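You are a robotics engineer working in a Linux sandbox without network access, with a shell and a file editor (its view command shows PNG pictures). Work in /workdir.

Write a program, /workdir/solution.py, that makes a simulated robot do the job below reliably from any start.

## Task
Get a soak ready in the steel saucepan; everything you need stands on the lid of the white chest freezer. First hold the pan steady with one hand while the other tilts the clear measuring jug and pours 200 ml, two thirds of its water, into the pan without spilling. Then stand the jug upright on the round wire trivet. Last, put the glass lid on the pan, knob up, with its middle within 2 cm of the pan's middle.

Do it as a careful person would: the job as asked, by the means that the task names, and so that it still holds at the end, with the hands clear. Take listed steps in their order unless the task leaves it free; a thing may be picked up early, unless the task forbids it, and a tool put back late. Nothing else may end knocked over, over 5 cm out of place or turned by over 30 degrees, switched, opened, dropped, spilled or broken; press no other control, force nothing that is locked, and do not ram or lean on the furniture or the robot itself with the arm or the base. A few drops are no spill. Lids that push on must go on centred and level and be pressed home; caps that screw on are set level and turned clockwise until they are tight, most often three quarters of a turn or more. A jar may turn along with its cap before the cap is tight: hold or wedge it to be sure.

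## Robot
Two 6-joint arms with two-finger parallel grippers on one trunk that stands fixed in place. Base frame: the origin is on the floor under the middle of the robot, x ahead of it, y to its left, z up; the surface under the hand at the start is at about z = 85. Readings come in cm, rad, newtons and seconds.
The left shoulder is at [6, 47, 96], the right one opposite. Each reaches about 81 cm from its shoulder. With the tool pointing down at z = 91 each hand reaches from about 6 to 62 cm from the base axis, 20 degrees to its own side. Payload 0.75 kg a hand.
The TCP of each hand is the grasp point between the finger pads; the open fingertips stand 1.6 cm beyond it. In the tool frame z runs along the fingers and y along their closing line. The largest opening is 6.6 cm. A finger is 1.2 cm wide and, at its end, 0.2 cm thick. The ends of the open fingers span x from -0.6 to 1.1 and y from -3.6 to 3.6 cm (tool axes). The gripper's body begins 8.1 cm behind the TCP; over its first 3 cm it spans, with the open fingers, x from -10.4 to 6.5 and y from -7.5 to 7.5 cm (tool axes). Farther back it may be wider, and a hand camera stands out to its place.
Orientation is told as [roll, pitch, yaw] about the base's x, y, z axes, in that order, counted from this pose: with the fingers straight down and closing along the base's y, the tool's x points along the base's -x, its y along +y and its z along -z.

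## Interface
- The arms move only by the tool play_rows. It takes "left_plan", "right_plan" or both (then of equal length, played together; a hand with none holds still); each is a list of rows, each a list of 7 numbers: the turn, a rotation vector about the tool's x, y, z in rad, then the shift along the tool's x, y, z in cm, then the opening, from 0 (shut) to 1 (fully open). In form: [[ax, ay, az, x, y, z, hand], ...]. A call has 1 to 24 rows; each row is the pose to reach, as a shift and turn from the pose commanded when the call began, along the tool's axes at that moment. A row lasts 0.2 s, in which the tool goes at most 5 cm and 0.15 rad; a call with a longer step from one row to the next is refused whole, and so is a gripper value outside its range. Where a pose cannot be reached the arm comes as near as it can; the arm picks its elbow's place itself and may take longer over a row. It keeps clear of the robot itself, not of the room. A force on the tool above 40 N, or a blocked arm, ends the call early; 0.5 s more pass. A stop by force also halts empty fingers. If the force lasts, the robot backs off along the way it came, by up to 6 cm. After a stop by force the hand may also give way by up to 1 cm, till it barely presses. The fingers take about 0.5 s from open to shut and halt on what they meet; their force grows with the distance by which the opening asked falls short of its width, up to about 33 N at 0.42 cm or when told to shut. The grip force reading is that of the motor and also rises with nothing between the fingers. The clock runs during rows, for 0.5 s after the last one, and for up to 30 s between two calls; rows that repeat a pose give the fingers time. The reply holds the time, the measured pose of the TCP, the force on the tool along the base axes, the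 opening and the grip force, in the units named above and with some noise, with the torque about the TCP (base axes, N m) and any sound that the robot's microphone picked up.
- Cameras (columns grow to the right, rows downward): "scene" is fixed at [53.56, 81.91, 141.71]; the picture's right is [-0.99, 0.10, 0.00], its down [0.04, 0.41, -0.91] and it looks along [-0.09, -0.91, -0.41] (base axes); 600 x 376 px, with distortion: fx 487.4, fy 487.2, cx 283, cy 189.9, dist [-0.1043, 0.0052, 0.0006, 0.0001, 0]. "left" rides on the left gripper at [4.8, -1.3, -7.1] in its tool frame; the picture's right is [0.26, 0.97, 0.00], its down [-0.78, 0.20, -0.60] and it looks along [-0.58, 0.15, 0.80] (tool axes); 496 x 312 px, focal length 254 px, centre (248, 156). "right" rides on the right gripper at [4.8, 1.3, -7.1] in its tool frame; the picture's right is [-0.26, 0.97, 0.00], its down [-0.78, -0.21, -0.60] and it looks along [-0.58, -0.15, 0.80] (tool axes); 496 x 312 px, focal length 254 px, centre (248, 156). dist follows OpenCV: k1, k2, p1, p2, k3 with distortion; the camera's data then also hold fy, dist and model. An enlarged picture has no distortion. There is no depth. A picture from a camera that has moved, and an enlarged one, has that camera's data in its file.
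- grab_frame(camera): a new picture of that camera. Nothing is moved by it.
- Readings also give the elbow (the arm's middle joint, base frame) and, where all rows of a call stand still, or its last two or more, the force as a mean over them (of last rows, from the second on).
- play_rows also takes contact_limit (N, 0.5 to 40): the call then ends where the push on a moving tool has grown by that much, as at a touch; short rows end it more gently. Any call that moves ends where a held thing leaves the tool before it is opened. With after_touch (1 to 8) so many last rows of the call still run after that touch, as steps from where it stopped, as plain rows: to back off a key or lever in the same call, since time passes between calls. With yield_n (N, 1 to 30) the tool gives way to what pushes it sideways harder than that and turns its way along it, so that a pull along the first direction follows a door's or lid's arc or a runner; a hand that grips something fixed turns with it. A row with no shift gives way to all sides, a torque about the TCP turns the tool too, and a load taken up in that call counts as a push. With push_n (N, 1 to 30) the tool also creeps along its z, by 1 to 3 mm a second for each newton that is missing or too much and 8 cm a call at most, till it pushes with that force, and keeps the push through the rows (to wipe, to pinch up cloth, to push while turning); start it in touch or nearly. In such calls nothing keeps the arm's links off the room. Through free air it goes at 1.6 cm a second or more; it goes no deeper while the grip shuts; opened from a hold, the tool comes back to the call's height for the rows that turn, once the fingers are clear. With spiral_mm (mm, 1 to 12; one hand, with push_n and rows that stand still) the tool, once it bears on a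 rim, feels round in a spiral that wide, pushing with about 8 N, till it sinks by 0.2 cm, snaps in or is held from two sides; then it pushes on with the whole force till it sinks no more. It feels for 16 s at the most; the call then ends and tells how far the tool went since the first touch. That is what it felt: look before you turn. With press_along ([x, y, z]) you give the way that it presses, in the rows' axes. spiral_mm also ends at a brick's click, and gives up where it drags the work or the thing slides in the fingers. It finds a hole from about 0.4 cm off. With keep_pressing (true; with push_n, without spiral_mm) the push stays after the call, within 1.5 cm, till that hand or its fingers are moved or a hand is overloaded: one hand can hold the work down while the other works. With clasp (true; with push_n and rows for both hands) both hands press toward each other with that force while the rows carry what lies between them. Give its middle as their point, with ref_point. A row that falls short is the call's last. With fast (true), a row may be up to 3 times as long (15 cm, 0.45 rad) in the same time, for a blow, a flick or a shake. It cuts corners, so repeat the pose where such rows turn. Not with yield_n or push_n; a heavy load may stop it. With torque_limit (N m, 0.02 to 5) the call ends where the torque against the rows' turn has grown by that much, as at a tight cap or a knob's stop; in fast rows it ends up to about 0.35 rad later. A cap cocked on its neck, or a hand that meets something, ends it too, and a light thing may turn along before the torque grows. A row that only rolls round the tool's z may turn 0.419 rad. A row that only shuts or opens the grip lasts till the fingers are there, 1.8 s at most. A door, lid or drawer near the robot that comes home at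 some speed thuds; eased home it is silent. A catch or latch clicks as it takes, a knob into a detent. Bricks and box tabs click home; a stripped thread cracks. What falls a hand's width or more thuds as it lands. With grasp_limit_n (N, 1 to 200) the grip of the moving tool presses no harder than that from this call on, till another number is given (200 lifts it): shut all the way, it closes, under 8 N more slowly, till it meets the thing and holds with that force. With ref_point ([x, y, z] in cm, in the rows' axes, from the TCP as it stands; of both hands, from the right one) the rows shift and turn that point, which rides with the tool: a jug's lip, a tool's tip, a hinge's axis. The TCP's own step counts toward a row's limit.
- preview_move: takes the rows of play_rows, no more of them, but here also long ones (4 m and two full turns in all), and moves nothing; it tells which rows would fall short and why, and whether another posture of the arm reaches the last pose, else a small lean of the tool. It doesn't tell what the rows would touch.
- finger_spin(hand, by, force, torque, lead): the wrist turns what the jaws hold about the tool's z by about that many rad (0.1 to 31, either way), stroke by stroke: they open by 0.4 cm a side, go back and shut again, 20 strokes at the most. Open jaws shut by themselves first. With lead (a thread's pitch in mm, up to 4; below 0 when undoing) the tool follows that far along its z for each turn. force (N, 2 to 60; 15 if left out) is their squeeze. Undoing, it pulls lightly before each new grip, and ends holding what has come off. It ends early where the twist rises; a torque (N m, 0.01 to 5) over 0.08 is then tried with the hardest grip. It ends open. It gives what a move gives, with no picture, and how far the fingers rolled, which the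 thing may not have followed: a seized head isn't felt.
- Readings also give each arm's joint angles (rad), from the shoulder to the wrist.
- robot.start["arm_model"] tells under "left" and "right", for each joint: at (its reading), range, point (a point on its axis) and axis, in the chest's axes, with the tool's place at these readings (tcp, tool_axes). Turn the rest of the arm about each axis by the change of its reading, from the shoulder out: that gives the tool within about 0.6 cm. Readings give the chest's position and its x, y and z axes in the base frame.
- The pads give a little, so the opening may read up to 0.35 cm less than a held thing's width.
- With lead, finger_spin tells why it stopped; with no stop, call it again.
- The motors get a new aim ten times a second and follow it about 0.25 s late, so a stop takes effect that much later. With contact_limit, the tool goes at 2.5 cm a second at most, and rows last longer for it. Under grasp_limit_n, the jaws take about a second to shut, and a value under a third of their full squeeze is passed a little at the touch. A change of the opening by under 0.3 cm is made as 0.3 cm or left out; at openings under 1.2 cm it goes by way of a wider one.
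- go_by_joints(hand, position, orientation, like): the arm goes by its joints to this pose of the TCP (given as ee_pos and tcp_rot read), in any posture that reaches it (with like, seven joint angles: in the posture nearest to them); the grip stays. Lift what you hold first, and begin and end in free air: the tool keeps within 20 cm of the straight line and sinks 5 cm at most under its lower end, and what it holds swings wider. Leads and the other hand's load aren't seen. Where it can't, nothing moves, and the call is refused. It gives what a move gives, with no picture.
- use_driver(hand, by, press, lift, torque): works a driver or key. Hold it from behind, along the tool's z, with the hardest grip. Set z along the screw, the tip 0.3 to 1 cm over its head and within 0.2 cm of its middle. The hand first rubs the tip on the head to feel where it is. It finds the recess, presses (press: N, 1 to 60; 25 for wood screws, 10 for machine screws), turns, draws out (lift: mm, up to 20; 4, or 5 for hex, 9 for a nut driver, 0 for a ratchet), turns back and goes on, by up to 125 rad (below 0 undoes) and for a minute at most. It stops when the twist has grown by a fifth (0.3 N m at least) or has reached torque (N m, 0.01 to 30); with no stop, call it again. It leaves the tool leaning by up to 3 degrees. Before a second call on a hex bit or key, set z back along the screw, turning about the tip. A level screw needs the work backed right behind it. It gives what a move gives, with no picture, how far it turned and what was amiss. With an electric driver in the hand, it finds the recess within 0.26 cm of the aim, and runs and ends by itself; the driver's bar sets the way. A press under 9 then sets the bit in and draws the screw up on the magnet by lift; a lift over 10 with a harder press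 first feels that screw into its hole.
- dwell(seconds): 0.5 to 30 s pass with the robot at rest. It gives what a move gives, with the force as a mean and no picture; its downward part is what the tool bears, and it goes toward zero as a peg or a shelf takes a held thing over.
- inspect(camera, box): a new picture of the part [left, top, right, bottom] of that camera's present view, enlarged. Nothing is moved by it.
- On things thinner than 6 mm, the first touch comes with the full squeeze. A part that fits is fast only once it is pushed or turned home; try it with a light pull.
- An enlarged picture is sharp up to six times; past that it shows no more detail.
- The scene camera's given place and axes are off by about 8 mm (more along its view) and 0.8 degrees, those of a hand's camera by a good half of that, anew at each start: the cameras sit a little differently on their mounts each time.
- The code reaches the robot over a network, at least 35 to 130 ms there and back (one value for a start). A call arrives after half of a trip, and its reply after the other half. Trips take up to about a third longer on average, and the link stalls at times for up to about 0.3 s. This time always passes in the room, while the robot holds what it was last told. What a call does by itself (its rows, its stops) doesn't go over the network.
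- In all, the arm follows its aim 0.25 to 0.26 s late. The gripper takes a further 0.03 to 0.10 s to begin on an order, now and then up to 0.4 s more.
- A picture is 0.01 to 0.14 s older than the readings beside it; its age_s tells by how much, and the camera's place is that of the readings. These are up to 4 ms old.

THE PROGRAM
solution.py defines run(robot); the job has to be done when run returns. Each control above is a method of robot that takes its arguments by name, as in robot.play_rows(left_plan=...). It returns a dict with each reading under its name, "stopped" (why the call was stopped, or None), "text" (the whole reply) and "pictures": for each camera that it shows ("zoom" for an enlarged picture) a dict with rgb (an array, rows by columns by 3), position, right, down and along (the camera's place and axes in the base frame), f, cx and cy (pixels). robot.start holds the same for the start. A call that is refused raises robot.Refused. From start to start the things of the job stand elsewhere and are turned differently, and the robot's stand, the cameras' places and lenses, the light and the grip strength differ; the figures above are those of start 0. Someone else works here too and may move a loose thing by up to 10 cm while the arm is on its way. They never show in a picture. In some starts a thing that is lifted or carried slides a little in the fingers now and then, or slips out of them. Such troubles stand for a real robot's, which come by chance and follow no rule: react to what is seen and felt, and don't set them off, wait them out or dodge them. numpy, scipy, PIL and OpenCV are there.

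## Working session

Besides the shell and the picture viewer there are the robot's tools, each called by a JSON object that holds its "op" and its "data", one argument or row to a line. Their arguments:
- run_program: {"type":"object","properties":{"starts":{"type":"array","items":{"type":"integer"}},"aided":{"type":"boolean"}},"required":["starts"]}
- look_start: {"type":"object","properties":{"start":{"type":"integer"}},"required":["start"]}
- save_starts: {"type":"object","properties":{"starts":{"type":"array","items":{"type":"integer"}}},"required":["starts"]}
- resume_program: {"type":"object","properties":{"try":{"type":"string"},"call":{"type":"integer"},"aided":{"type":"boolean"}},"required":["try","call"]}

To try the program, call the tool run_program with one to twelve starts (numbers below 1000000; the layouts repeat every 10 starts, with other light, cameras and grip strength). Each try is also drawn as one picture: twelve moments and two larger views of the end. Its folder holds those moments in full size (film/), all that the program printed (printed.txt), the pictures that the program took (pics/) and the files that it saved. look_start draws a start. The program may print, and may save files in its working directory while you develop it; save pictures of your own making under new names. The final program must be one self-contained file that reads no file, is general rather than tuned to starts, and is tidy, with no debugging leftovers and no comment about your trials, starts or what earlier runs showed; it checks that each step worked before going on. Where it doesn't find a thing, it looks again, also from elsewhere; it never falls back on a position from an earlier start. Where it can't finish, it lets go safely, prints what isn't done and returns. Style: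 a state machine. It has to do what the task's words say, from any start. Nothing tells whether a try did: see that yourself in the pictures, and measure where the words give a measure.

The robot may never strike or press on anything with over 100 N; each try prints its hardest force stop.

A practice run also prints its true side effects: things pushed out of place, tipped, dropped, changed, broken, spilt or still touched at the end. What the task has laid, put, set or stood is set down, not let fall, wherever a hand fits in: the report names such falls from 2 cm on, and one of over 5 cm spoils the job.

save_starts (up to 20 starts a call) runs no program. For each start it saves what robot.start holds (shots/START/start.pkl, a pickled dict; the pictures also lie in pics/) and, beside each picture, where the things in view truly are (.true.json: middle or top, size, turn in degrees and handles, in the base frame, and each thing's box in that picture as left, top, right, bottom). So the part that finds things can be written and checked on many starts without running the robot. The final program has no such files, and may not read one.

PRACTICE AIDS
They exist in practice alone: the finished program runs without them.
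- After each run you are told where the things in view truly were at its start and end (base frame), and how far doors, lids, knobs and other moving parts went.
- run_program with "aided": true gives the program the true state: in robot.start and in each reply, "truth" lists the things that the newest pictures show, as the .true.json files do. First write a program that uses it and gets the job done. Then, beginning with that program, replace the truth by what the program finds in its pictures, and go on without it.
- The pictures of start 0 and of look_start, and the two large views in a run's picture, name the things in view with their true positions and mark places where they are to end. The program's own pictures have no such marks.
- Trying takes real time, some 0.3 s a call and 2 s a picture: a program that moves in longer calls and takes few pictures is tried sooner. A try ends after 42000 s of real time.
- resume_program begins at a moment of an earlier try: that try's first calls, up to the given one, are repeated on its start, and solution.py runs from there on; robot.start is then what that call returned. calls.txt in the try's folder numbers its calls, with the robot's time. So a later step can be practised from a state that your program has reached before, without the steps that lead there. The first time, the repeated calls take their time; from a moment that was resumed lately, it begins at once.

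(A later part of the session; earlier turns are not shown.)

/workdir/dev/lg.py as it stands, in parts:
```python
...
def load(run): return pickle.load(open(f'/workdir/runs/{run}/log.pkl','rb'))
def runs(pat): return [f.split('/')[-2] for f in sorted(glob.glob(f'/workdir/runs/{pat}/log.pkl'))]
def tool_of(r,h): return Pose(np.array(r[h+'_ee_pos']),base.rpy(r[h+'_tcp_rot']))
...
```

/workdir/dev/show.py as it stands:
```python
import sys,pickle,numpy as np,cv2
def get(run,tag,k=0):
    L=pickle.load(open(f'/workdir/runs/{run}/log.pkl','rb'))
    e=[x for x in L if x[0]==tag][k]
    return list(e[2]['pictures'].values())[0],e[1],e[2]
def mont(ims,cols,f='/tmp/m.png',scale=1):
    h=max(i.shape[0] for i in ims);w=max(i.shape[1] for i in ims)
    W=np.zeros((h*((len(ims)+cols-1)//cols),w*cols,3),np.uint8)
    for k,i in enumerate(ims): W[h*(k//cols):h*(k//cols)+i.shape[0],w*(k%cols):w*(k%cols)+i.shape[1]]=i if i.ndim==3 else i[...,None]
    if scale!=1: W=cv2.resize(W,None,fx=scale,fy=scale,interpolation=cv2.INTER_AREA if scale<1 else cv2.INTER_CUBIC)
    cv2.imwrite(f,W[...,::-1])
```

```bash
cd /workdir && python3 dev/lg.py 008_start102 | sed -n 1,200p | cut -c1-190 | grep -n -E "TAKE_JUG|POUR|MEASURE|PLACE_JUG|^     " | sed -n 20,110p; ls runs/008_start102; cat runs/008_start102/printed.txt
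```

```text
39:     find_round round_pan 0.67 1.00 [ 1.09 -0.26  0.43] [ -4.4  -1.6 177.5] cpu 0.1
40:     fit_turned pan 0.69 0.96 [ 1.26 -0.3   0.33] [ 1.2 -3.3  0.5] cpu 0.0
41:     fit_near pan 0.70 0.96 [ 1.   -0.22  0.53] [ 1.  -2.9 -0.2] cpu 0.2
46:     fit_near pan 0.70 1.00 [ 0.4  -2.09  1.39] [-0.2 -2.  -2.3] cpu 0.2
47:     fit_near pan 0.69 1.00 [ 0.39 -2.1   1.37] [-0.3 -1.8 -2.3] cpu 0.2
51:     fit_near pan 0.70 1.00 [-0.03 -2.13  1.2 ] [-0.2 -1.6 -2.7] cpu 0.2
52:     fit_near pan 0.70 1.00 [-0.04 -2.13  1.2 ] [-0.2 -1.6 -2.7] cpu 0.2
54:     fit_near round_pan 0.64 1.00 [-0.43  1.44  1.31] [ 0.7 -0.4 -0.2] cpu 0.1
55:     fit_turned pan 0.69 1.00 [-0.41  1.5   1.29] [ 0.7 -0.4  0.7] cpu 0.0
58:30 TAKE_JUG play r 4 23.8 [ 34.23 -14.34 108.57] gap 4.29 F [5.3 7.6 2.6] q [ 0.86  0.29  1.09  0.    1.79 -0.03] 
59:31 TAKE_JUG go_b r  25.9 [ 17.81 -11.88 108.82] gap 4.29 F [-1.6 15.5  2.6] q [ 1.68  0.09  1.65 -0.91  1.7   1.83] 
60:32 TAKE_JUG play r 5 27.5 [ 17.81 -12.21  96.95] gap 4.29 F [-1.4  2.5  4.7] q [ 1.69  0.2   1.92 -0.92  1.45  2.16] 
61:33 TAKE_JUG play r 1 28.3 [ 17.89 -12.15  96.95] gap 4.29 F [ 0.8 -2.1  3.1] q [ 1.69  0.21  1.92 -0.92  1.45  2.17] 
62:34 TAKE_JUG grab_frame right 
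63:     fit_near jug 0.50 0.72 [-0.75  1.91  0.14] [0.6 0.1 1.4] cpu 0.3
64:     fit_near jug 0.49 0.72 [-0.75  1.91  0.14] [0.6 0.  1.3] cpu 0.3
65:35 TAKE_JUG play r 5 30.6 [ 25.69 -17.86  97.1 ] gap 4.29 F [-0.5  2.   4.3] q [ 1.56  0.23  2.21 -1.35  1.51  2.46] 
66:36 TAKE_JUG play r 1 31.4 [ 26.09 -18.07  96.79] gap 4.29 F [-0.9 -1.2  2.8] q [ 1.55  0.25  2.22 -1.36  1.52  2.48] 
67:37 TAKE_JUG grab_frame right 
68:     fit_near jug 0.59 0.22 [-0.89  1.08 -0.51] [-1.5  0.1  1.1] cpu 0.3
69:     fit_near jug 0.59 0.21 [-0.97  1.34 -0.32] [0.  0.4 1.2] cpu 0.3
70:38 TAKE_JUG play r 3 33.2 [ 30.6  -19.04  95.75] gap 4.29 F [-1.6  2.8  4.8] q [ 1.41  0.27  2.24 -1.48  1.44  2.48] 
71:39 TAKE_JUG grab_frame right 
72:     fit_near jug 0.54 0.14 [-0.96  1.13 -0.37] [-0.5  0.2  1.3] cpu 0.3
73:     fit_near jug 0.54 0.14 [-0.94  1.08 -0.41] [-0.8  0.   1.2] cpu 0.3
74:40 TAKE_JUG inspect scene 
75:     fit_near round_jug 0.54 0.73 [-0.09  2.37  0.54] [ 0.9 -0.8  1.5] cpu 0.2
76:     fit_turned jug 0.58 0.80 [-0.12  2.35  0.57] [ 1.  -0.8  1.4] cpu 0.1
77:41 TAKE_JUG play r 6 36.1 [ 35.5  -20.17  94.39] gap 4.29 F [-3.1 -3.4  4.7] q [ 1.24  0.3   2.24 -1.61  1.32  2.51] 
78:42 TAKE_JUG play r 1 36.9 [ 35.54 -20.14  94.41] gap 4.29 F [-3.6 -8.4  3.5] q [ 1.24  0.3   2.24 -1.61  1.32  2.51] 
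79:43 TAKE_JUG play r 1 37.6 [ 35.58 -20.05  94.51] gap 4.29 F [-2.5 -7.6 -1.2] q [ 1.24  0.3   2.24 -1.61  1.33  2.51] 
80:44 TAKE_JUG play r 7 39.6 [ 35.73 -19.55  94.82] gap 0.61 F [ -3.1 -10.6   3.5] q [ 1.24  0.31  2.21 -1.61  1.33  2.51] 
81:45 TAKE_JUG play r 6 41.4 [ 35.48 -19.45  97.39] gap 0.61 F [  0.8  -0.5 -14.3] q [ 1.25  0.24  2.19 -1.56  1.33  2.34] 
82:46 TAKE_JUG play r 3 42.6 [ 35.45 -19.36  99.26] gap 0.61 F [  2.2  10.1 -11.9] q [ 1.25  0.18  2.19 -1.56  1.33  2.36] 
83:47 TAKE_JUG inspect scene 
84:     fit_near jug 0.54 0.80 [-0.27  2.17  0.5 ] [0.5 0.2 0.9] cpu 0.2
85:48 POUR play r 9 45.3 [ 52.3  -23.98 101.39] gap 0.61 F [-11.4  -6.9  -2.9] q [ 0.61  0.15  2.14 -2.46  0.65  2.71] 
86:49 POUR inspect scene 
87:     fit_near jug 0.44 0.50 [0.77 2.58 0.07] [-1.6 -0.4  2.6] cpu 0.2
88:50 POUR play r 9 48.0 [ 50.78 -15.81 108.68] gap 0.49 F [ -8.2 -12.7  -4.8] q [ 0.87  0.19  1.81 -1.79  0.8   1.42] 
89:51 POUR play r 3 49.2 [ 50.   -13.86 109.64] gap 0.49 F [ -8.8 -13.   -5.7] q [ 0.93  0.23  1.74 -1.74  0.88  1.26] 
90:52 POUR inspect scene 
91:     fit_near jug 0.55 0.50 [-0.58  1.99  0.14] [ 1.1  3.  -2.8] cpu 0.3
92:53 POUR play r 4 51.0 [ 50.47 -10.82 110.98] gap 0.49 F [-10.2 -12.5  -4.5] q [ 0.93  0.27  1.67 -1.82  0.83  1.15] 
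93:54 POUR inspect scene 
94:     fit_near jug 0.53 0.50 [-0.6   1.42  0.61] [-0.5  0.8 -2.3] cpu 0.3
95:55 POUR play r 1 52.4 [ 50.49 -10.1  111.11] gap 0.49 F [-2.7 -0.9 -0.3] q [ 0.93  0.28  1.67 -1.87  0.81  1.17] 
96:56 POUR play r 4 53.8 [ 50.65 -10.19 111.01] gap 0.49 F [ 0.   4.4 -0.3] q [ 0.93  0.28  1.67 -1.88  0.81  1.19] 
97:57 POUR play r 10 56.5 [ 52.75 -23.64 101.95] gap 0.49 F [0.1 2.7 1.4] q [ 0.62  0.21  2.14 -2.54  0.82  2.73] 
98:58 MEASURE play r 6 58.3 [ 61.81 -21.7  100.78] gap 0.49 F [-11.5 -10.   -0.3] q [ 0.67  0.56  1.59 -1.98  0.93  2.28] 
99:59 MEASURE dwel r  59.4 [ 61.93 -21.63 100.74] gap 0.49 F [-11.9 -11.4  -1.2] q [ 0.67  0.56  1.58 -1.97  0.93  2.27] 
100:60 MEASURE inspect scene 
101:     fit_near jug 0.61 0.51 [0.13 2.25 0.95] [ 0.8 -0.7 -0.5] cpu 0.3
102:     water 447 0.03
103:61 MEASURE play r 4 61.2 [ 58.51 -20.25 101.21] gap 0.49 F [-13.3 -14.5  -2.8] q [ 0.81  0.72  1.28 -1.6   1.36  1.99] 
104:62 MEASURE dwel r  62.3 [ 58.52 -20.22 101.24] gap 0.49 F [-12.5 -15.3  -2.3] q [ 0.81  0.72  1.27 -1.6   1.36  1.99] 
105:63 MEASURE inspect scene 
106:     fit_near jug 0.65 0.81 [-0.14  2.02  1.11] [ 0.7 -0.6  0.3] cpu 0.3
107:     water 270 0.55
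108:64 PLACE_JUG inspect scene 
109:     fit_near round_trivet 0.57 1.00 [0.75 2.97 0.05] [ 0.6 -1.4  1. ] cpu 0.1
110:     fit_turned trivet 0.60 1.00 [0.78 2.99 0.01] [   2.1    1.2 -180. ] cpu 0.0
111:65 PLACE_JUG play r 4 64.4 [ 62.44 -22.75  97.87] gap 0.49 F [ 16.   12.4 -11.3] q [ 0.65  0.61  1.58 -1.96  0.94  2.28] 
112:66 PLACE_JUG inspect scene 
113:     fit_near jug 0.57 0.53 [-0.45  1.99  1.14] [1.1 1.5 0.1] cpu 0.3
114:67 PLACE_JUG play r 3 66.0 [ 62.3  -22.74 100.22] gap 0.49 F [ 16.5  11.9 -10.8] q [ 0.65  0.56  1.59 -1.98  0.93  2.28] 
115:68 PLACE_JUG inspect scene 
116:     fit_near round_trivet 0.38 1.00 [0.11 1.94 0.57] [  0.    0.3 180. ] cpu 0.1
117:     fit_turned trivet 0.32 1.00 [0.1  1.9  0.64] [ -0.3   0.2 173. ] cpu 0.0
118:69 PLACE_JUG inspect scene 
119:     find_round round_trivet 0.54 1.00 [-0.17  1.96  0.76] [ -0.3  -0.9 -12.3] cpu 0.2
120:70 PLACE_JUG inspect scene 
121:     fit_near round_trivet 0.43 1.00 [0.05 1.85 0.65] [ -0.4  -0.3 -12.3] cpu 0.1
122:     fit_turned trivet 0.47 1.00 [-0.68  1.19  1.5 ] [  -0.1    0.4 -178.4] cpu 0.0
123:71 PLACE_JUG play r 3 67.8 [ 62.11 -22.85 100.3 ] gap 0.49 F [ 5.7  4.2 -2.2] q [ 0.65  0.56  1.61 -2.01  0.95  2.33] 
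124:72 PLACE_JUG play r 2 68.8 [ 62.03 -22.86 100.28] gap 0.46 F [2.6 2.4 0.3] q [ 0.65  0.56  1.61 -2.02  0.96  2.35] 
125:73 PLACE_JUG play r 2 69.8 [ 62.   -22.83  99.73] gap 0.46 F [2.1 1.8 1.7] q [ 0.65  0.57  1.62 -2.04  0.96  2.37] 
126:74 PLACE_JUG play r 2 70.8 [ 61.9  -22.93  99.27] gap 0.46 F [1.6 1.1 1.5] q [ 0.65  0.58  1.63 -2.04  0.97  2.38] 
127:75 PLACE_JUG play r 1 71.6 [ 61.88 -23.    99.14] gap 0.46 F [ 0.1 -0.3 -2.6] q [ 0.65  0.58  1.63 -2.04  0.97  2.38] 
128:76 PLACE_JUG play r 4 73.2 [ 61.85 -22.95  99.13] gap 3.34 F [ 2.3  0.5 -1.8] q [ 0.65  0.58  1.63 -2.04  0.97  2.39] 
129:77 PLACE_JUG play r 6 75.0 [ 55.39 -21.85  99.07] gap 3.34 F [12.1  9.2 -6.7] q [ 0.77  0.48  1.83 -2.    1.09  2.44] 
130:78 PLACE_JUG play r 3 76.2 [ 55.3  -21.87 107.51] gap 3.34 F [-1.  -0.5 -8. ] q [ 0.77  0.32  1.76 -1.86  1.02  2.18] 
132:     fit_near round_jug 0.49 0.84 [-0.26  2.02  0.92] [  0.5  -0.2 -11. ] cpu 0.2
133:     fit_turned jug 0.50 0.80 [-0.56  1.67  1.19] [0.3 0.1 0.2] cpu 0.1
137:     find_round round_jug 0.37 0.76 [0.26 0.35 0.18] [  0.4  -1.9 -86.1] cpu 0.2
138:     fit_turned jug 0.36 0.73 [-0.07  0.27  0.56] [ -0.2  -1.4 -22.4] cpu 0.1
139:     fit_near jug 0.37 0.67 [-0.01  0.3   0.49] [-0.5 -0.9  1.6] cpu 0.4
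142:     fit_near round_trivet 0.51 1.00 [-0.22  2.03  0.97] [ -1.3  -1.3 180. ] cpu 0.1
143:     fit_turned trivet 0.44 1.00 [-0.28  1.9   1.05] [ -1.   -1.3 179.8] cpu 0.0
145:     find_round round_trivet 0.63 1.00 [-0.34  1.93  1.1 ] [  1.   -0.9 -11.3] cpu 0.1
147:     fit_near round_trivet 0.57 1.00 [-0.2   2.05  0.97] [  0.9  -0.7 -11.3] cpu 0.1
calls.txt
film
film.png
log.pkl
pics
printed.txt
solution.py
Poured 0 ml.
The lid is 0.4 cm from the pan's middle.
Done.
survey@3/0.0 turn_jug@13/1.7 hold_pan@16/6.1 take_jug@29/22.2 pour@47/42.6 measure@57/56.5 place_jug@63/62.3 check_jug@78/76.2 leave_pan@86/82.5 take_lid@93/91.1 place_lid@108/106.4 check_lid@133/134.9 finish@134/134.9 136.9
```

```bash
cd /workdir && cat /tmp/a.py /tmp/c.py; cat dev/vt.py; cat runs/008_start108/printed.txt; cat runs/008_start108/calls.txt | head -100 | cut -c1-160
```

```text
import sys;sys.path.insert(0,'/workdir/dev')
from lg import *
run=sys.argv[1];ns=list(map(int,sys.argv[2:]))
ims=[]
for e,fs in pics(load(run)):
    if e['n'] in ns:
        im=list(e['reply']['pictures'].values())[0]['rgb'].copy();o=e['truth']['measuring jug']
        cv2.putText(im,f"{e['n']} {e['state']} tilt {o['tilt']}",(5,20),0,.6,(255,255,0),2);ims.append(im)
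mont(ims,3 if len(ims)>4 else 2,scale=.85 if len(ims)>4 else 1)
import sys;sys.path.insert(0,'/workdir/dev')
from lg import *
for run in runs(sys.argv[1]):
    L=load(run);out=[];R0=None
    for e in L:
        if e['kind']=='call': last=e
        if e['kind']=='state' and e['name']=='survey': out.append(f"fill {e['fill']:.0f}")
        if e['kind']=='fit' and e['fn']=='water_level' and e['state']=='MEASURE': out.append(f"W{volume_at(e['result'][0]):.0f}/{e['result'][1]:.2f}")
        if e['kind']=='sight':
            tool=tool_of(last['last'],'right');A=Pose(*e['after']);B=Pose(*e['before'])
            d=turn_of(B.R.T@A.R)/DEG
            out.append(f"{last['n']}:t{e['truth']['measuring jug']['tilt']} g{last['last']['right_finger_gap']:.2f} "+(f"[{d[0]:.0f} {d[1]:.0f} {d[2]:.0f}]" if e['ok'] else 'x'))
    print(run[-3:],' | '.join(out))
import sys,glob,pickle,time,os
sys.path.insert(0,'/workdir/dev')
for f in sorted(glob.glob('/workdir/src/[1-6]*.py')): exec(compile(open(f).read(),f,'exec'))
from show import mont
np.set_printoptions(precision=2,suppress=True,linewidth=170)
def draw(view,shape,pose,s=1,im=None):
    if im is None:
        im=np.clip(view.rgb*1.15,0,255).astype(np.uint8);im[view.clear==0,2]=120
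        im=cv2.resize(im,None,fx=s,fy=s,interpolation=cv2.INTER_CUBIC)
    o=Outline(view,shape(eye_of(view,pose)));_,px,n=o.place(pose.p[None],pose.R[None]);r=o.response(px,n,1.0)[0]
    for u,v in zip(px[0],r):
        if abs(u).max()<3000: cv2.circle(im,tuple(np.round((u+.5)*s*8-4).astype(int)),8,(0,255,0) if v>.25 else (255,0,255),-1,cv2.LINE_AA,3)
    return im
def entries(tag,runs='007*'):
    for f in sorted(glob.glob(f'/workdir/runs/{runs}/log.pkl')):
        for e in pickle.load(open(f,'rb')):
            if e[0]==tag: yield f.split('/')[-2],list(e[2]['pictures'].values())[0],e[2],(e[3] if len(e)>3 else {o['name']:o for o in e[2]['truth']})
def truth(T,n):
    if n=='jug':
        o=T['measuring jug'];c=np.array(o['centre']);psi=(o['yaw']+180)*DEG;R=rot_z(psi)@rot_y(o['tilt']*DEG if o['tilt']>20 else 0)
        return Pose(c-R@[-1.35,0,7.25],R)
    if n=='pan': o=T['saucepan'];y=o['yaw']*DEG;return standing(np.array(o['centre'])-8.3*toward(y),y)
    if n=='lid': o=T['saucepan lid'];return standing(o['centre'],0,o['centre'][2]-2.9)
    o=T['wire trivet'];return standing(o.get('top',o.get('centre')),0)
TRY=0
def err(f,t): return np.r_[f.p-t.p,turn_of(f.R@t.R.T)/DEG]
import base
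def hand_entries(tag,runs='007*'):
    for f in sorted(glob.glob(f'/workdir/runs/{runs}/log.pkl')):
        for e in pickle.load(open(f,'rb')):
            if e[0]==tag:
                h,pic=list(e[2]['pictures'].items())[0];r=e[1]
                yield f.split('/')[-2],pic,h,Pose(np.array(r[h+'_ee_pos']),base.rpy(r[h+'_tcp_rot'])),r[h+'_finger_gap'],(e[3] if len(e)>3 else {o['name']:o for o in e[2]['truth']})
def start_of(s): return pickle.load(open(f'/workdir/shots/{s}/start.pkl','rb'))
_off={}
def cam_offset(s,h):
    if (s,h) not in _off:
        S=start_of(s);v=View(S['pictures'][h]);tcp=Pose(np.array(S[h+'_ee_pos']),base.rpy(S[h+'_tcp_rot']))
        f=fit_near(v,lambda e:fingers(6.6),tcp,spread_of(.4,.4,.2,.2),1500);_off[s,h]=relative(tcp,f).p
    return _off[s,h]
def hviews(tag,runs='007*'):
    for run,pic,h,tcp,g,T in hand_entries(tag,runs):
        v=View(pic);v.eye=v.eye-tcp.R@cam_offset(int(run.split('start')[1]),h)
        for b in finger_bodies(g): v.hide(tcp.p+b@tcp.R.T,4)
        yield run,v,tcp,T
import json
def start_truth(s):
    T={}
    for f in glob.glob(f'/workdir/shots/{s}/pics/*.true.json'): T.update({o['name']:o for o in json.load(open(f))['things']})
    return T
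def start_view(s,h):
    S=start_of(s);v=View(S['pictures'][h]);tcp=Pose(np.array(S[h+'_ee_pos']),base.rpy(S[h+'_tcp_rot']))
    v.eye=v.eye-tcp.R@cam_offset(s,h)
    for b in finger_bodies(6.6): v.hide(tcp.p+b@tcp.R.T,4)
    return v
RS={'jug':round_jug,'pan':round_pan,'lid':lid,'trivet':round_trivet};FS={'jug':jug,'pan':pan,'lid':lid,'trivet':trivet}
def dh(f,t): return wrap(heading_of(f.R[:,0])-heading_of(t.R[:,0]))/DEG
TURN_JUG: the right arm was stopped: stopped in row 9 (right hand): the held thing left the tool; the commanded pose is now the measured one
Recovering: the right hand does not hold the jug
Poured 0 ml.
PLACE_LID: nothing bears the lid
The lid is 1.8 cm from the pan's middle.
The lid is 1.0 cm from the pan's middle.
Done.
survey@3/0.0 turn_jug@13/1.6 turn_jug@35/30.5 turn_jug@61/62.7 hold_pan@65/66.1 take_jug@77/81.7 pour@98/102.7 measure@108/115.9 place_jug@111/118.7 check_jug@125/132.0 leave_pan@137/141.3 take_lid@144/149.3 place_lid@159/164.4 place_lid@181/188.2 check_lid@207/213.7 leave_pan@208/213.7 take_lid@211/215.2 place_lid@229/230.4 check_lid@247/251.1 finish@248/251.1 252.9
1 0.1 s grab_frame
2 0.2 s grab_frame
3 0.3 s grab_frame
4 1.6 s go_by_joints
5 1.6 s inspect
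6 1.9 s inspect
7 2.2 s inspect
8 2.5 s inspect
9 2.6 s inspect
10 3.0 s inspect
11 3.4 s inspect
12 3.6 s inspect
13 3.7 s inspect
14 3.9 s inspect
15 5.7 s go_by_joints
16 5.8 s grab_frame
17 7.9 s play_rows
18 9.8 s go_by_joints
19 11.0 s play_rows
20 11.7 s play_rows
21 11.8 s grab_frame
22 12.3 s inspect
23 13.3 s play_rows
24 14.1 s play_rows
25 16.0 s play_rows
26 16.8 s play_rows
27 18.9 s play_rows
28 20.1 s play_rows
29 21.1 s play_rows
30 23.9 s play_rows
31 24.9 s dwell
32 26.9 s play_rows
33 28.5 s play_rows
34 29.4 s play_rows
35 30.5 s dwell
36 30.5 s inspect
37 32.3 s go_by_joints
38 33.0 s play_rows
39 33.1 s grab_frame
40 35.3 s play_rows
41 36.5 s go_by_joints
42 37.9 s play_rows
43 38.6 s play_rows
44 38.7 s grab_frame
45 39.4 s inspect
46 40.7 s play_rows
47 41.5 s play_rows
48 43.0 s play_rows
49 43.8 s play_rows
50 46.1 s play_rows
51 47.3 s play_rows
52 48.3 s play_rows
53 53.6 s play_rows
54 54.8 s play_rows
55 55.8 s play_rows
56 56.7 s play_rows
57 57.7 s play_rows
58 58.4 s play_rows
59 60.0 s play_rows
60 61.5 s play_rows
61 62.7 s play_rows
62 62.8 s inspect
63 65.3 s go_by_joints
64 66.1 s play_rows
65 66.2 s grab_frame
66 66.9 s inspect
67 68.6 s go_by_joints
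68 68.7 s grab_frame
69 71.0 s go_by_joints
70 71.9 s play_rows
71 72.7 s play_rows
72 72.8 s grab_frame
73 74.5 s play_rows
74 74.6 s grab_frame
75 75.0 s inspect
76 77.0 s play_rows
77 81.7 s play_rows
78 83.5 s play_rows
79 85.4 s go_by_joints
80 87.0 s play_rows
81 87.8 s play_rows
82 87.8 s grab_frame
83 90.4 s play_rows
84 90.5 s grab_frame
85 92.3 s play_rows
86 93.1 s play_rows
87 93.2 s grab_frame
88 93.9 s inspect
89 94.2 s inspect
90 94.8 s inspect
91 95.1 s inspect
92 95.5 s inspect
93 97.4 s play_rows
94 98.2 s play_rows
95 100.1 s play_rows
96 101.5 s play_rows
97 102.7 s play_rows
98 102.7 s inspect
99 105.4 s play_rows
100 105.4 s inspect
```

```bash
cd /workdir && python3 /tmp/a.py 008_start102 47 49 52 54; python3 /tmp/c.py '008*' | cut -c1-400
```

```text
100 fill 303 | 50:t3 g0.59 [-0 2 -3] | 52:t3 g0.59 [-0 0 2] | 55:t43 g0.59 [4 -2 -1] | 57:t51 g0.59 [-0 1 0] | 63:t3 g0.59 [-3 0 -1] | W293/0.85 | 66:t0 g0.59 [-0 0 0]
101 fill 298 | 48:t3 g0.55 [-1 2 3] | 50:t1 g0.55 [1 1 3] | 53:t44 g0.55 [-0 -0 -4] | 55:t50 g0.55 [0 -0 4] | 61:t2 g0.55 [-0 1 -5] | W294/0.69 | 64:t1 g0.55 [-0 -0 1]
102 fill 299 | 47:t2 g0.61 [0 1 -1] | 49:t9 g0.61 [-0 2 2] | 52:t43 g0.49 [6 -3 -2] | 54:t50 g0.49 [1 1 -0] | 60:t0 g0.49 [-1 -1 0] | W447/0.03 | 63:t2 g0.49 [1 0 0] | W270/0.55 | 66:t3 g0.49 [-0 -0 0]
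103 fill 296 | 75:t4 g0.49 [-2 3 2] | 77:t1 g0.49 [1 1 0] | 80:t44 g0.49 [-3 -0 -3] | 82:t50 g0.49 [-0 -0 -1] | 88:t2 g0.49 [2 1 3] | W312/0.56 | 91:t1 g0.49 [0 -1 0]
104 fill 298 | 45:t2 g0.62 [0 2 -1] | 47:t4 g0.62 [-1 -0 4] | 50:t43 g0.62 [2 -0 -1] | 52:t50 g0.62 [0 -0 -2] | 58:t2 g0.62 [-1 1 -2] | W296/0.82 | 61:t0 g0.64 [-0 0 0]
105 fill 298 | 74:t4 g0.54 [-2 3 3] | 76:t2 g0.54 [1 1 0] | 79:t43 g0.54 [-3 -1 -3] | 81:t50 g0.54 [0 -0 -1] | 87:t4 g0.41 [4 0 3] | W369/0.10 | 90:t2 g0.41 [-1 -2 -0] | W299/0.57 | 93:t3 g0.41 [1 0 -0]
106 fill 298 | 50:t3 g0.56 [-1 2 0] | 52:t2 g0.56 [1 1 0] | 55:t44 g0.56 [-1 0 -1] | 57:t50 g0.56 [-1 -1 -1] | 63:t1 g0.56 [1 1 1] | W303/0.46 | 66:t1 g0.56 [0 -0 0]
107 fill 299 | 76:t3 g0.59 [-1 3 -2] | 78:t6 g0.49 [4 2 1] | 81:t40 g0.49 [1 -4 -1] | 83:t50 g0.49 [0 1 -0] | 89:t1 g0.49 [-1 -0 0] | W299/0.65 | 92:t1 g0.49 [-0 -0 -0]
108 fill 299 | 98:t6 g1.12 [-1 9 -1] | 100:t10 g0.58 [4 -9 1] | 103:t44 g0.58 [-2 0 1] | 105:t50 g0.58 [-1 -0 0] | 111:t7 g0.50 [6 -0 0] | W228/0.58 | 114:t3 g0.50 [0 0 -1]
109 fill 299 | 75:t4 g0.54 [-2 1 -3] | 77:t4 g0.54 [-1 -1 1] | 80:t43 g0.54 [-0 -1 2] | 82:t50 g0.54 [-1 0 -0] | 88:t3 g0.54 [2 1 -2] | W304/0.59 | 91:t1 g0.54 [0 0 -0]
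```

View /tmp/m.png

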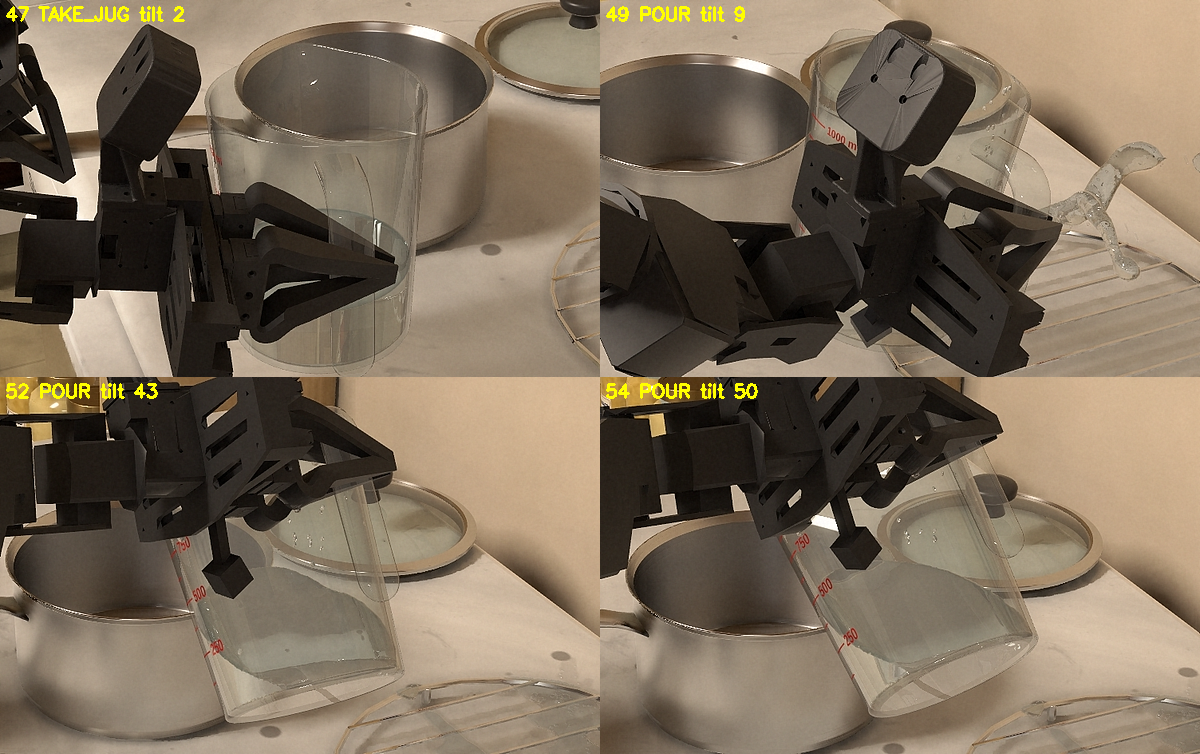

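```bash
cd /workdir && cat > /tmp/d.py <<'E'
import sys;sys.path.insert(0,'/workdir/dev')
from lg import *
for run in runs(sys.argv[1]):
    print(run)
    for e in load(run):
        if e['kind']!='call' or e['state'] not in('TAKE_JUG','POUR','MEASURE','PLACE_JUG'): continue
        r=e['reply']
        for o in r.get('truth',[]):
            if o['name']=='measuring jug' and e['last']['right_finger_gap']<2 and r.get('pictures'):
                t=tool_of(e['last'],'right')
                print('  ',e['n'],e['state'][:5],e['last']['clock'],'gap',e['last']['right_finger_gap'],'gf',e['last']['right_finger_force'],'handle',t.R.T@(np.array(o['handles'][0])-t.p),'centre',t.R.T@(np.array(o['centre'])-t.p),'tilt',o['tilt'],'tq',np.array(e['last']['right_ft_torque']))
E
python3 /tmp/d.py '008_start10[12578]'; python3 - <<'E'
import sys;sys.path.insert(0,'/workdir/dev')
from lg import *
L=load('008_start102')
for e in L:
    if e['kind']=='call' and e['n'] in (48,49,50): print(e['reply']['text'][:900]);print([o for o in e['reply'].get('truth',[]) if 'jug' in o['name']])
E
```

```text
008_start101
   48 TAKE_ 41.8 gap 0.55 gf 27.0 handle [ 1.18  1.14 -0.43] centre [ 2.61  9.07 -0.45] tilt 3 tq [-0.47  0.18  0.35]
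   50 POUR 45.0 gap 0.55 gf 26.9 handle [ 1.45  1.2  -0.24] centre [ 3.08  9.02 -0.09] tilt 1 tq [-0.35 -0.4  -0.29]
   53 POUR 48.8 gap 0.55 gf 26.5 handle [ 0.73  0.23 -0.62] centre [ 2.2   8.13 -0.24] tilt 44 tq [-0.19  0.01  0.47]
   55 POUR 50.4 gap 0.55 gf 26.5 handle [ 0.78  0.06 -0.66] centre [ 2.34  7.93 -0.14] tilt 50 tq [-0.22 -0.24 -0.36]
   61 MEASU 58.3 gap 0.55 gf 26.8 handle [ 1.29  1.1  -0.78] centre [ 2.82  9.01 -0.63] tilt 2 tq [-0.3   0.14  0.45]
   62 PLACE 58.3 gap 0.55 gf 26.8 handle [ 1.29  1.1  -0.78] centre [ 2.82  9.01 -0.63] tilt 2 tq [-0.3   0.14  0.45]
   64 PLACE 59.8 gap 0.55 gf 26.8 handle [ 1.31  1.15 -0.7 ] centre [ 2.95  9.02 -0.56] tilt 1 tq [-0.46 -0.03 -0.37]
   66 PLACE 60.8 gap 0.55 gf 27.0 handle [ 1.39  1.07 -0.71] centre [ 2.93  8.95 -0.59] tilt 1 tq [-0.38  0.03  0.29]
008_start102
   47 TAKE_ 42.6 gap 0.61 gf 33.4 handle [ 1.74 -0.85  0.29] centre [2.65 7.19 0.75] tilt 2 tq [-0.5  -0.09 -0.32]
   49 POUR 45.3 gap 0.61 gf 32.6 handle [ 2.38 -1.   -0.06] centre [3.25 7.05 0.4 ] tilt 9 tq [-0.43 -0.43 -0.26]
   52 POUR 49.2 gap 0.49 gf 32.6 handle [ 3.02 -0.55 -0.39] centre [ 3.93  7.51 -0.17] tilt 43 tq [-0.13 -0.02  0.39]
   54 POUR 51.0 gap 0.49 gf 32.8 handle [ 3.19 -0.49 -0.42] centre [ 3.96  7.57 -0.18] tilt 50 tq [ 0.07  0.01 -0.22]
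   60 MEASU 59.4 gap 0.49 gf 33.0 handle [ 2.35 -0.78 -0.27] centre [ 3.25  7.15 -0.01] tilt 0 tq [-0.37  0.17  0.32]
   63 MEASU 62.3 gap 0.49 gf 32.8 handle [ 2.55 -0.51 -0.15] centre [3.52 7.47 0.21] tilt 2 tq [-0.33  0.14  0.37]
   64 PLACE 62.3 gap 0.49 gf 32.8 handle [ 2.55 -0.51 -0.15] centre [3.52 7.47 0.21] tilt 2 tq [-0.33  0.14  0.37]
   66 PLACE 64.4 gap 0.49 gf 33.1 handle [ 2.41 -0.74 -0.28] centre [3.31 7.27 0.07] tilt 3 tq [-0.43 -0.04 -0.27]
   68 PLACE 66.0 gap 0.49 gf 32.8 handle [ 2.43 -0.79 -0.32] centre [ 3.24  7.17 -0.01] tilt 0 tq [-0.28  0.23  0.04]
   69 PLACE 66.0 gap 0.49 gf 32.8 handle [ 2.43 -0.79 -0.32] centre [ 3.24  7.17 -0.01] tilt 0 tq [-0.28  0.23  0.04]
   70 PLACE 66.0 gap 0.49 gf 32.8 handle [ 2.33 -0.79 -0.32] centre [ 3.24  7.17 -0.01] tilt 0 tq [-0.28  0.23  0.04]
008_start105
   74 TAKE_ 75.5 gap 0.54 gf 33.1 handle [ 2.08  0.92 -0.82] centre [ 3.85  8.73 -0.86] tilt 4 tq [-0.44 -0.11  0.01]
   76 POUR 78.8 gap 0.54 gf 32.8 handle [ 2.29  0.89 -0.8 ] centre [ 4.19  8.74 -0.76] tilt 2 tq [-0.33 -0.45 -0.27]
   79 POUR 82.7 gap 0.54 gf 32.7 handle [ 1.24  0.49 -0.91] centre [ 3.05  8.3  -0.72] tilt 43 tq [-0.15  0.05  0.47]
   81 POUR 84.2 gap 0.54 gf 33.1 handle [ 1.21  0.17 -0.94] centre [ 3.04  8.12 -0.69] tilt 50 tq [-0.16 -0.17  0.12]
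   87 MEASU 91.8 gap 0.41 gf 33.0 handle [ 2.23  0.83 -1.71] centre [ 3.91  8.72 -1.79] tilt 4 tq [-0.3   0.08  0.46]
   90 MEASU 94.6 gap 0.41 gf 32.7 handle [ 2.03  0.48 -1.94] centre [ 3.57  8.43 -2.05] tilt 2 tq [-0.35  0.17  0.5 ]
   91 PLACE 94.6 gap 0.41 gf 32.7 handle [ 2.05  0.57 -1.99] centre [ 3.57  8.43 -2.05] tilt 2 tq [-0.35  0.17  0.5 ]
   93 PLACE 96.5 gap 0.41 gf 32.6 handle [ 2.19  0.83 -1.77] centre [ 3.88  8.74 -1.88] tilt 3 tq [-0.39 -0.14 -0.32]
   96 PLACE 98.7 gap 0.38 gf 32.6 handle [ 2.04  0.87 -2.08] centre [ 3.77  8.76 -2.15] tilt 3 tq [-0.47  0.07  0.31]
008_start107
   76 TAKE_ 75.4 gap 0.59 gf 26.2 handle [ 2.37 -0.45 -0.33] centre [ 3.55  7.51 -0.  ] tilt 3 tq [-0.56 -0.06 -0.26]
   78 POUR 78.2 gap 0.49 gf 26.0 handle [ 2.34 -0.47 -0.87] centre [ 3.36  7.56 -0.57] tilt 6 tq [-0.39 -0.46 -0.28]
   81 POUR 82.4 gap 0.49 gf 26.3 handle [ 2.74 -0.2  -0.84] centre [ 3.77  7.89 -0.67] tilt 40 tq [-0.18 -0.05  0.37]
   83 POUR 83.9 gap 0.49 gf 26.1 handle [ 2.74 -0.02 -0.83] centre [ 3.8   7.92 -0.74] tilt 50 tq [-0.12 -0.04  0.49]
   89 MEASU 92.0 gap 0.49 gf 26.3 handle [ 2.48 -0.47 -0.75] centre [ 3.52  7.51 -0.48] tilt 1 tq [-0.4   0.19  0.42]
   90 PLACE 92.0 gap 0.49 gf 26.3 handle [ 2.48 -0.47 -0.75] centre [ 3.52  7.51 -0.48] tilt 1 tq [-0.4   0.19  0.42]
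   92 PLACE 93.5 gap 0.49 gf 26.3 handle [ 2.47 -0.46 -0.75] centre [ 3.51  7.52 -0.52] tilt 1 tq [-0.34  0.18  0.44]
   94 PLACE 94.6 gap 0.49 gf 25.5 handle [ 2.55 -0.55 -0.74] centre [ 3.51  7.54 -0.52] tilt 1 tq [-0.32 -0.14 -0.43]
008_start108
   98 TAKE_ 102.7 gap 1.12 gf 0.3 handle [ 3.71 -0.48 -1.07] centre [ 5.71  7.3  -1.11] tilt 6 tq [-0.08 -0.12  0.05]
   100 POUR 105.4 gap 0.58 gf 33.0 handle [ 3.65 -0.39 -1.37] centre [ 4.79  7.52 -1.22] tilt 10 tq [-0.26 -0.52 -0.2 ]
   103 POUR 109.4 gap 0.58 gf 33.4 handle [ 2.92  0.78 -1.17] centre [ 4.19  8.73 -1.37] tilt 44 tq [-0.19  0.01  0.45]
   105 POUR 110.9 gap 0.58 gf 32.9 handle [ 2.76  0.77 -1.  ] centre [ 4.01  8.79 -1.23] tilt 50 tq [-0.12 -0.01  0.42]
   111 MEASU 118.7 gap 0.5 gf 32.8 handle [ 3.34 -0.2  -1.49] centre [ 4.55  7.73 -1.67] tilt 7 tq [-0.33  0.08  0.4 ]
   112 PLACE 118.7 gap 0.5 gf 32.8 handle [ 3.24 -0.19 -1.5 ] centre [ 4.54  7.75 -1.57] tilt 7 tq [-0.33  0.08  0.4 ]
   114 PLACE 120.3 gap 0.5 gf 33.5 handle [ 3.32 -0.37 -1.41] centre [ 4.69  7.66 -1.56] tilt 3 tq [-0.26  0.37  0.32]
   116 PLACE 121.4 gap 0.5 gf 33.2 handle [ 3.31 -0.39 -1.52] centre [ 4.62  7.63 -1.62] tilt 1 tq [-0.26  0.36  0.3 ]
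clock: 45.3
left_ee_pos: [25.32, 6.4, 93.56]
left_tcp_rot: [0.005, -0.553, -0.056]
left_ft_force: [-1.8, 0.5, 3.5]
left_ft_torque: [0.0, -0.02, 0.04]
left_finger_gap: 2.17
left_finger_force: 12.2
left_joint angles: [1.354, 0.276, 0.0, 1.731, -0.618, 1.066, 1.587]
left_elbow: [9.02, 33.4, 123.2]
right_ee_pos: [52.3, -23.98, 101.39]
right_tcp_rot: [0.366, -1.382, -0.162]
right_ft_force: [-11.4, -6.9, -2.9]
right_ft_torque: [-0.43, -0.43, -0.26]
right_finger_gap: 0.61
right_finger_force: 32.6
right_joint angles: [0.609, 0.155, 0.0, 2.138, -2.457, 0.649, 2.705]
right_elbow: [14.59, -41.0, 124.7]
right joints allow a turn about the tool's z of: [0.349, -5.76]
chest position: [0.0, 0.01, 96.01]
chest axes: [[1.0, 0.0, 0.0], [0.0, 1.0, 0.0], [0.0, 0.0, 1.0]]
[{'name': 'measuring jug', 'centre': [50.6, -16.8, 98.8], 'size': [17.3, 12.0, 14.5], 'yaw': -81.0, 'tilt': 9, 'foot_top_z': [90.4, 107.2], 'handles': [[51.9, -24.8, 99.1]]}]
3.11 times; it has an f, cx and cy of its own
[{'name': 'measuring jug', 'centre': [50.7, -16.9, 98.6], 'size': [17.3, 12.0, 14.5], 'yaw': -81.0, 'tilt': 9, 'foot_top_z': [90.3, 107.0], 'handles': [[52.0, -24.9, 99.0]]}]
clock: 48.0
left_ee_pos: [25.33, 6.4, 93.56]
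left_tcp_rot: [0.005, -0.553, -0.056]
left_ft_force: [-1.1, -0.9, 3.8]
left_ft_torque: [0.05, 0.03, 0.06]
left_finger_gap: 2.17
left_finger_force: 13.1
left_joint angles: [1.354, 0.276, 0.0, 1.731, -0.618, 1.066, 1.587]
left_elbow: [9.02, 33.4, 123.2]
right_ee_pos: [50.78, -15.81, 108.68]
right_tcp_rot: [-1.311, -0.944, 1.443]
right_ft_force: [-8.2, -12.7, -4.8]
right_ft_torque: [-0.2, 0.02, 0.32]
right_finger_gap: 0.49
right_finger_force: 32.6
right_joint angles: [0.866, 0.19, 0.0, 1.815, -1.792, 0.796, 1.421]
right_elbow: [13.48, -38.2, 124.28]
right joints allow a turn about the tool's z of: [1.571, -4.363]
chest position: [0.0, 0.01, 96.01]
chest axes: [[1.0, 0.0, 0.0], [0.0, 1.0, 0.0], [0.0, 0.0, 1.0]]
[{'name': 'measuring jug', 'centre': [49.2, -12.1, 101.4], 'size': [17.3, 12.0, 14.5], 'yaw': -81.0, 'tilt': 36, 'foot_top_z': [90.0, 112.9], 'handles': [[50.2, -18.2, 106.7]]}]
```

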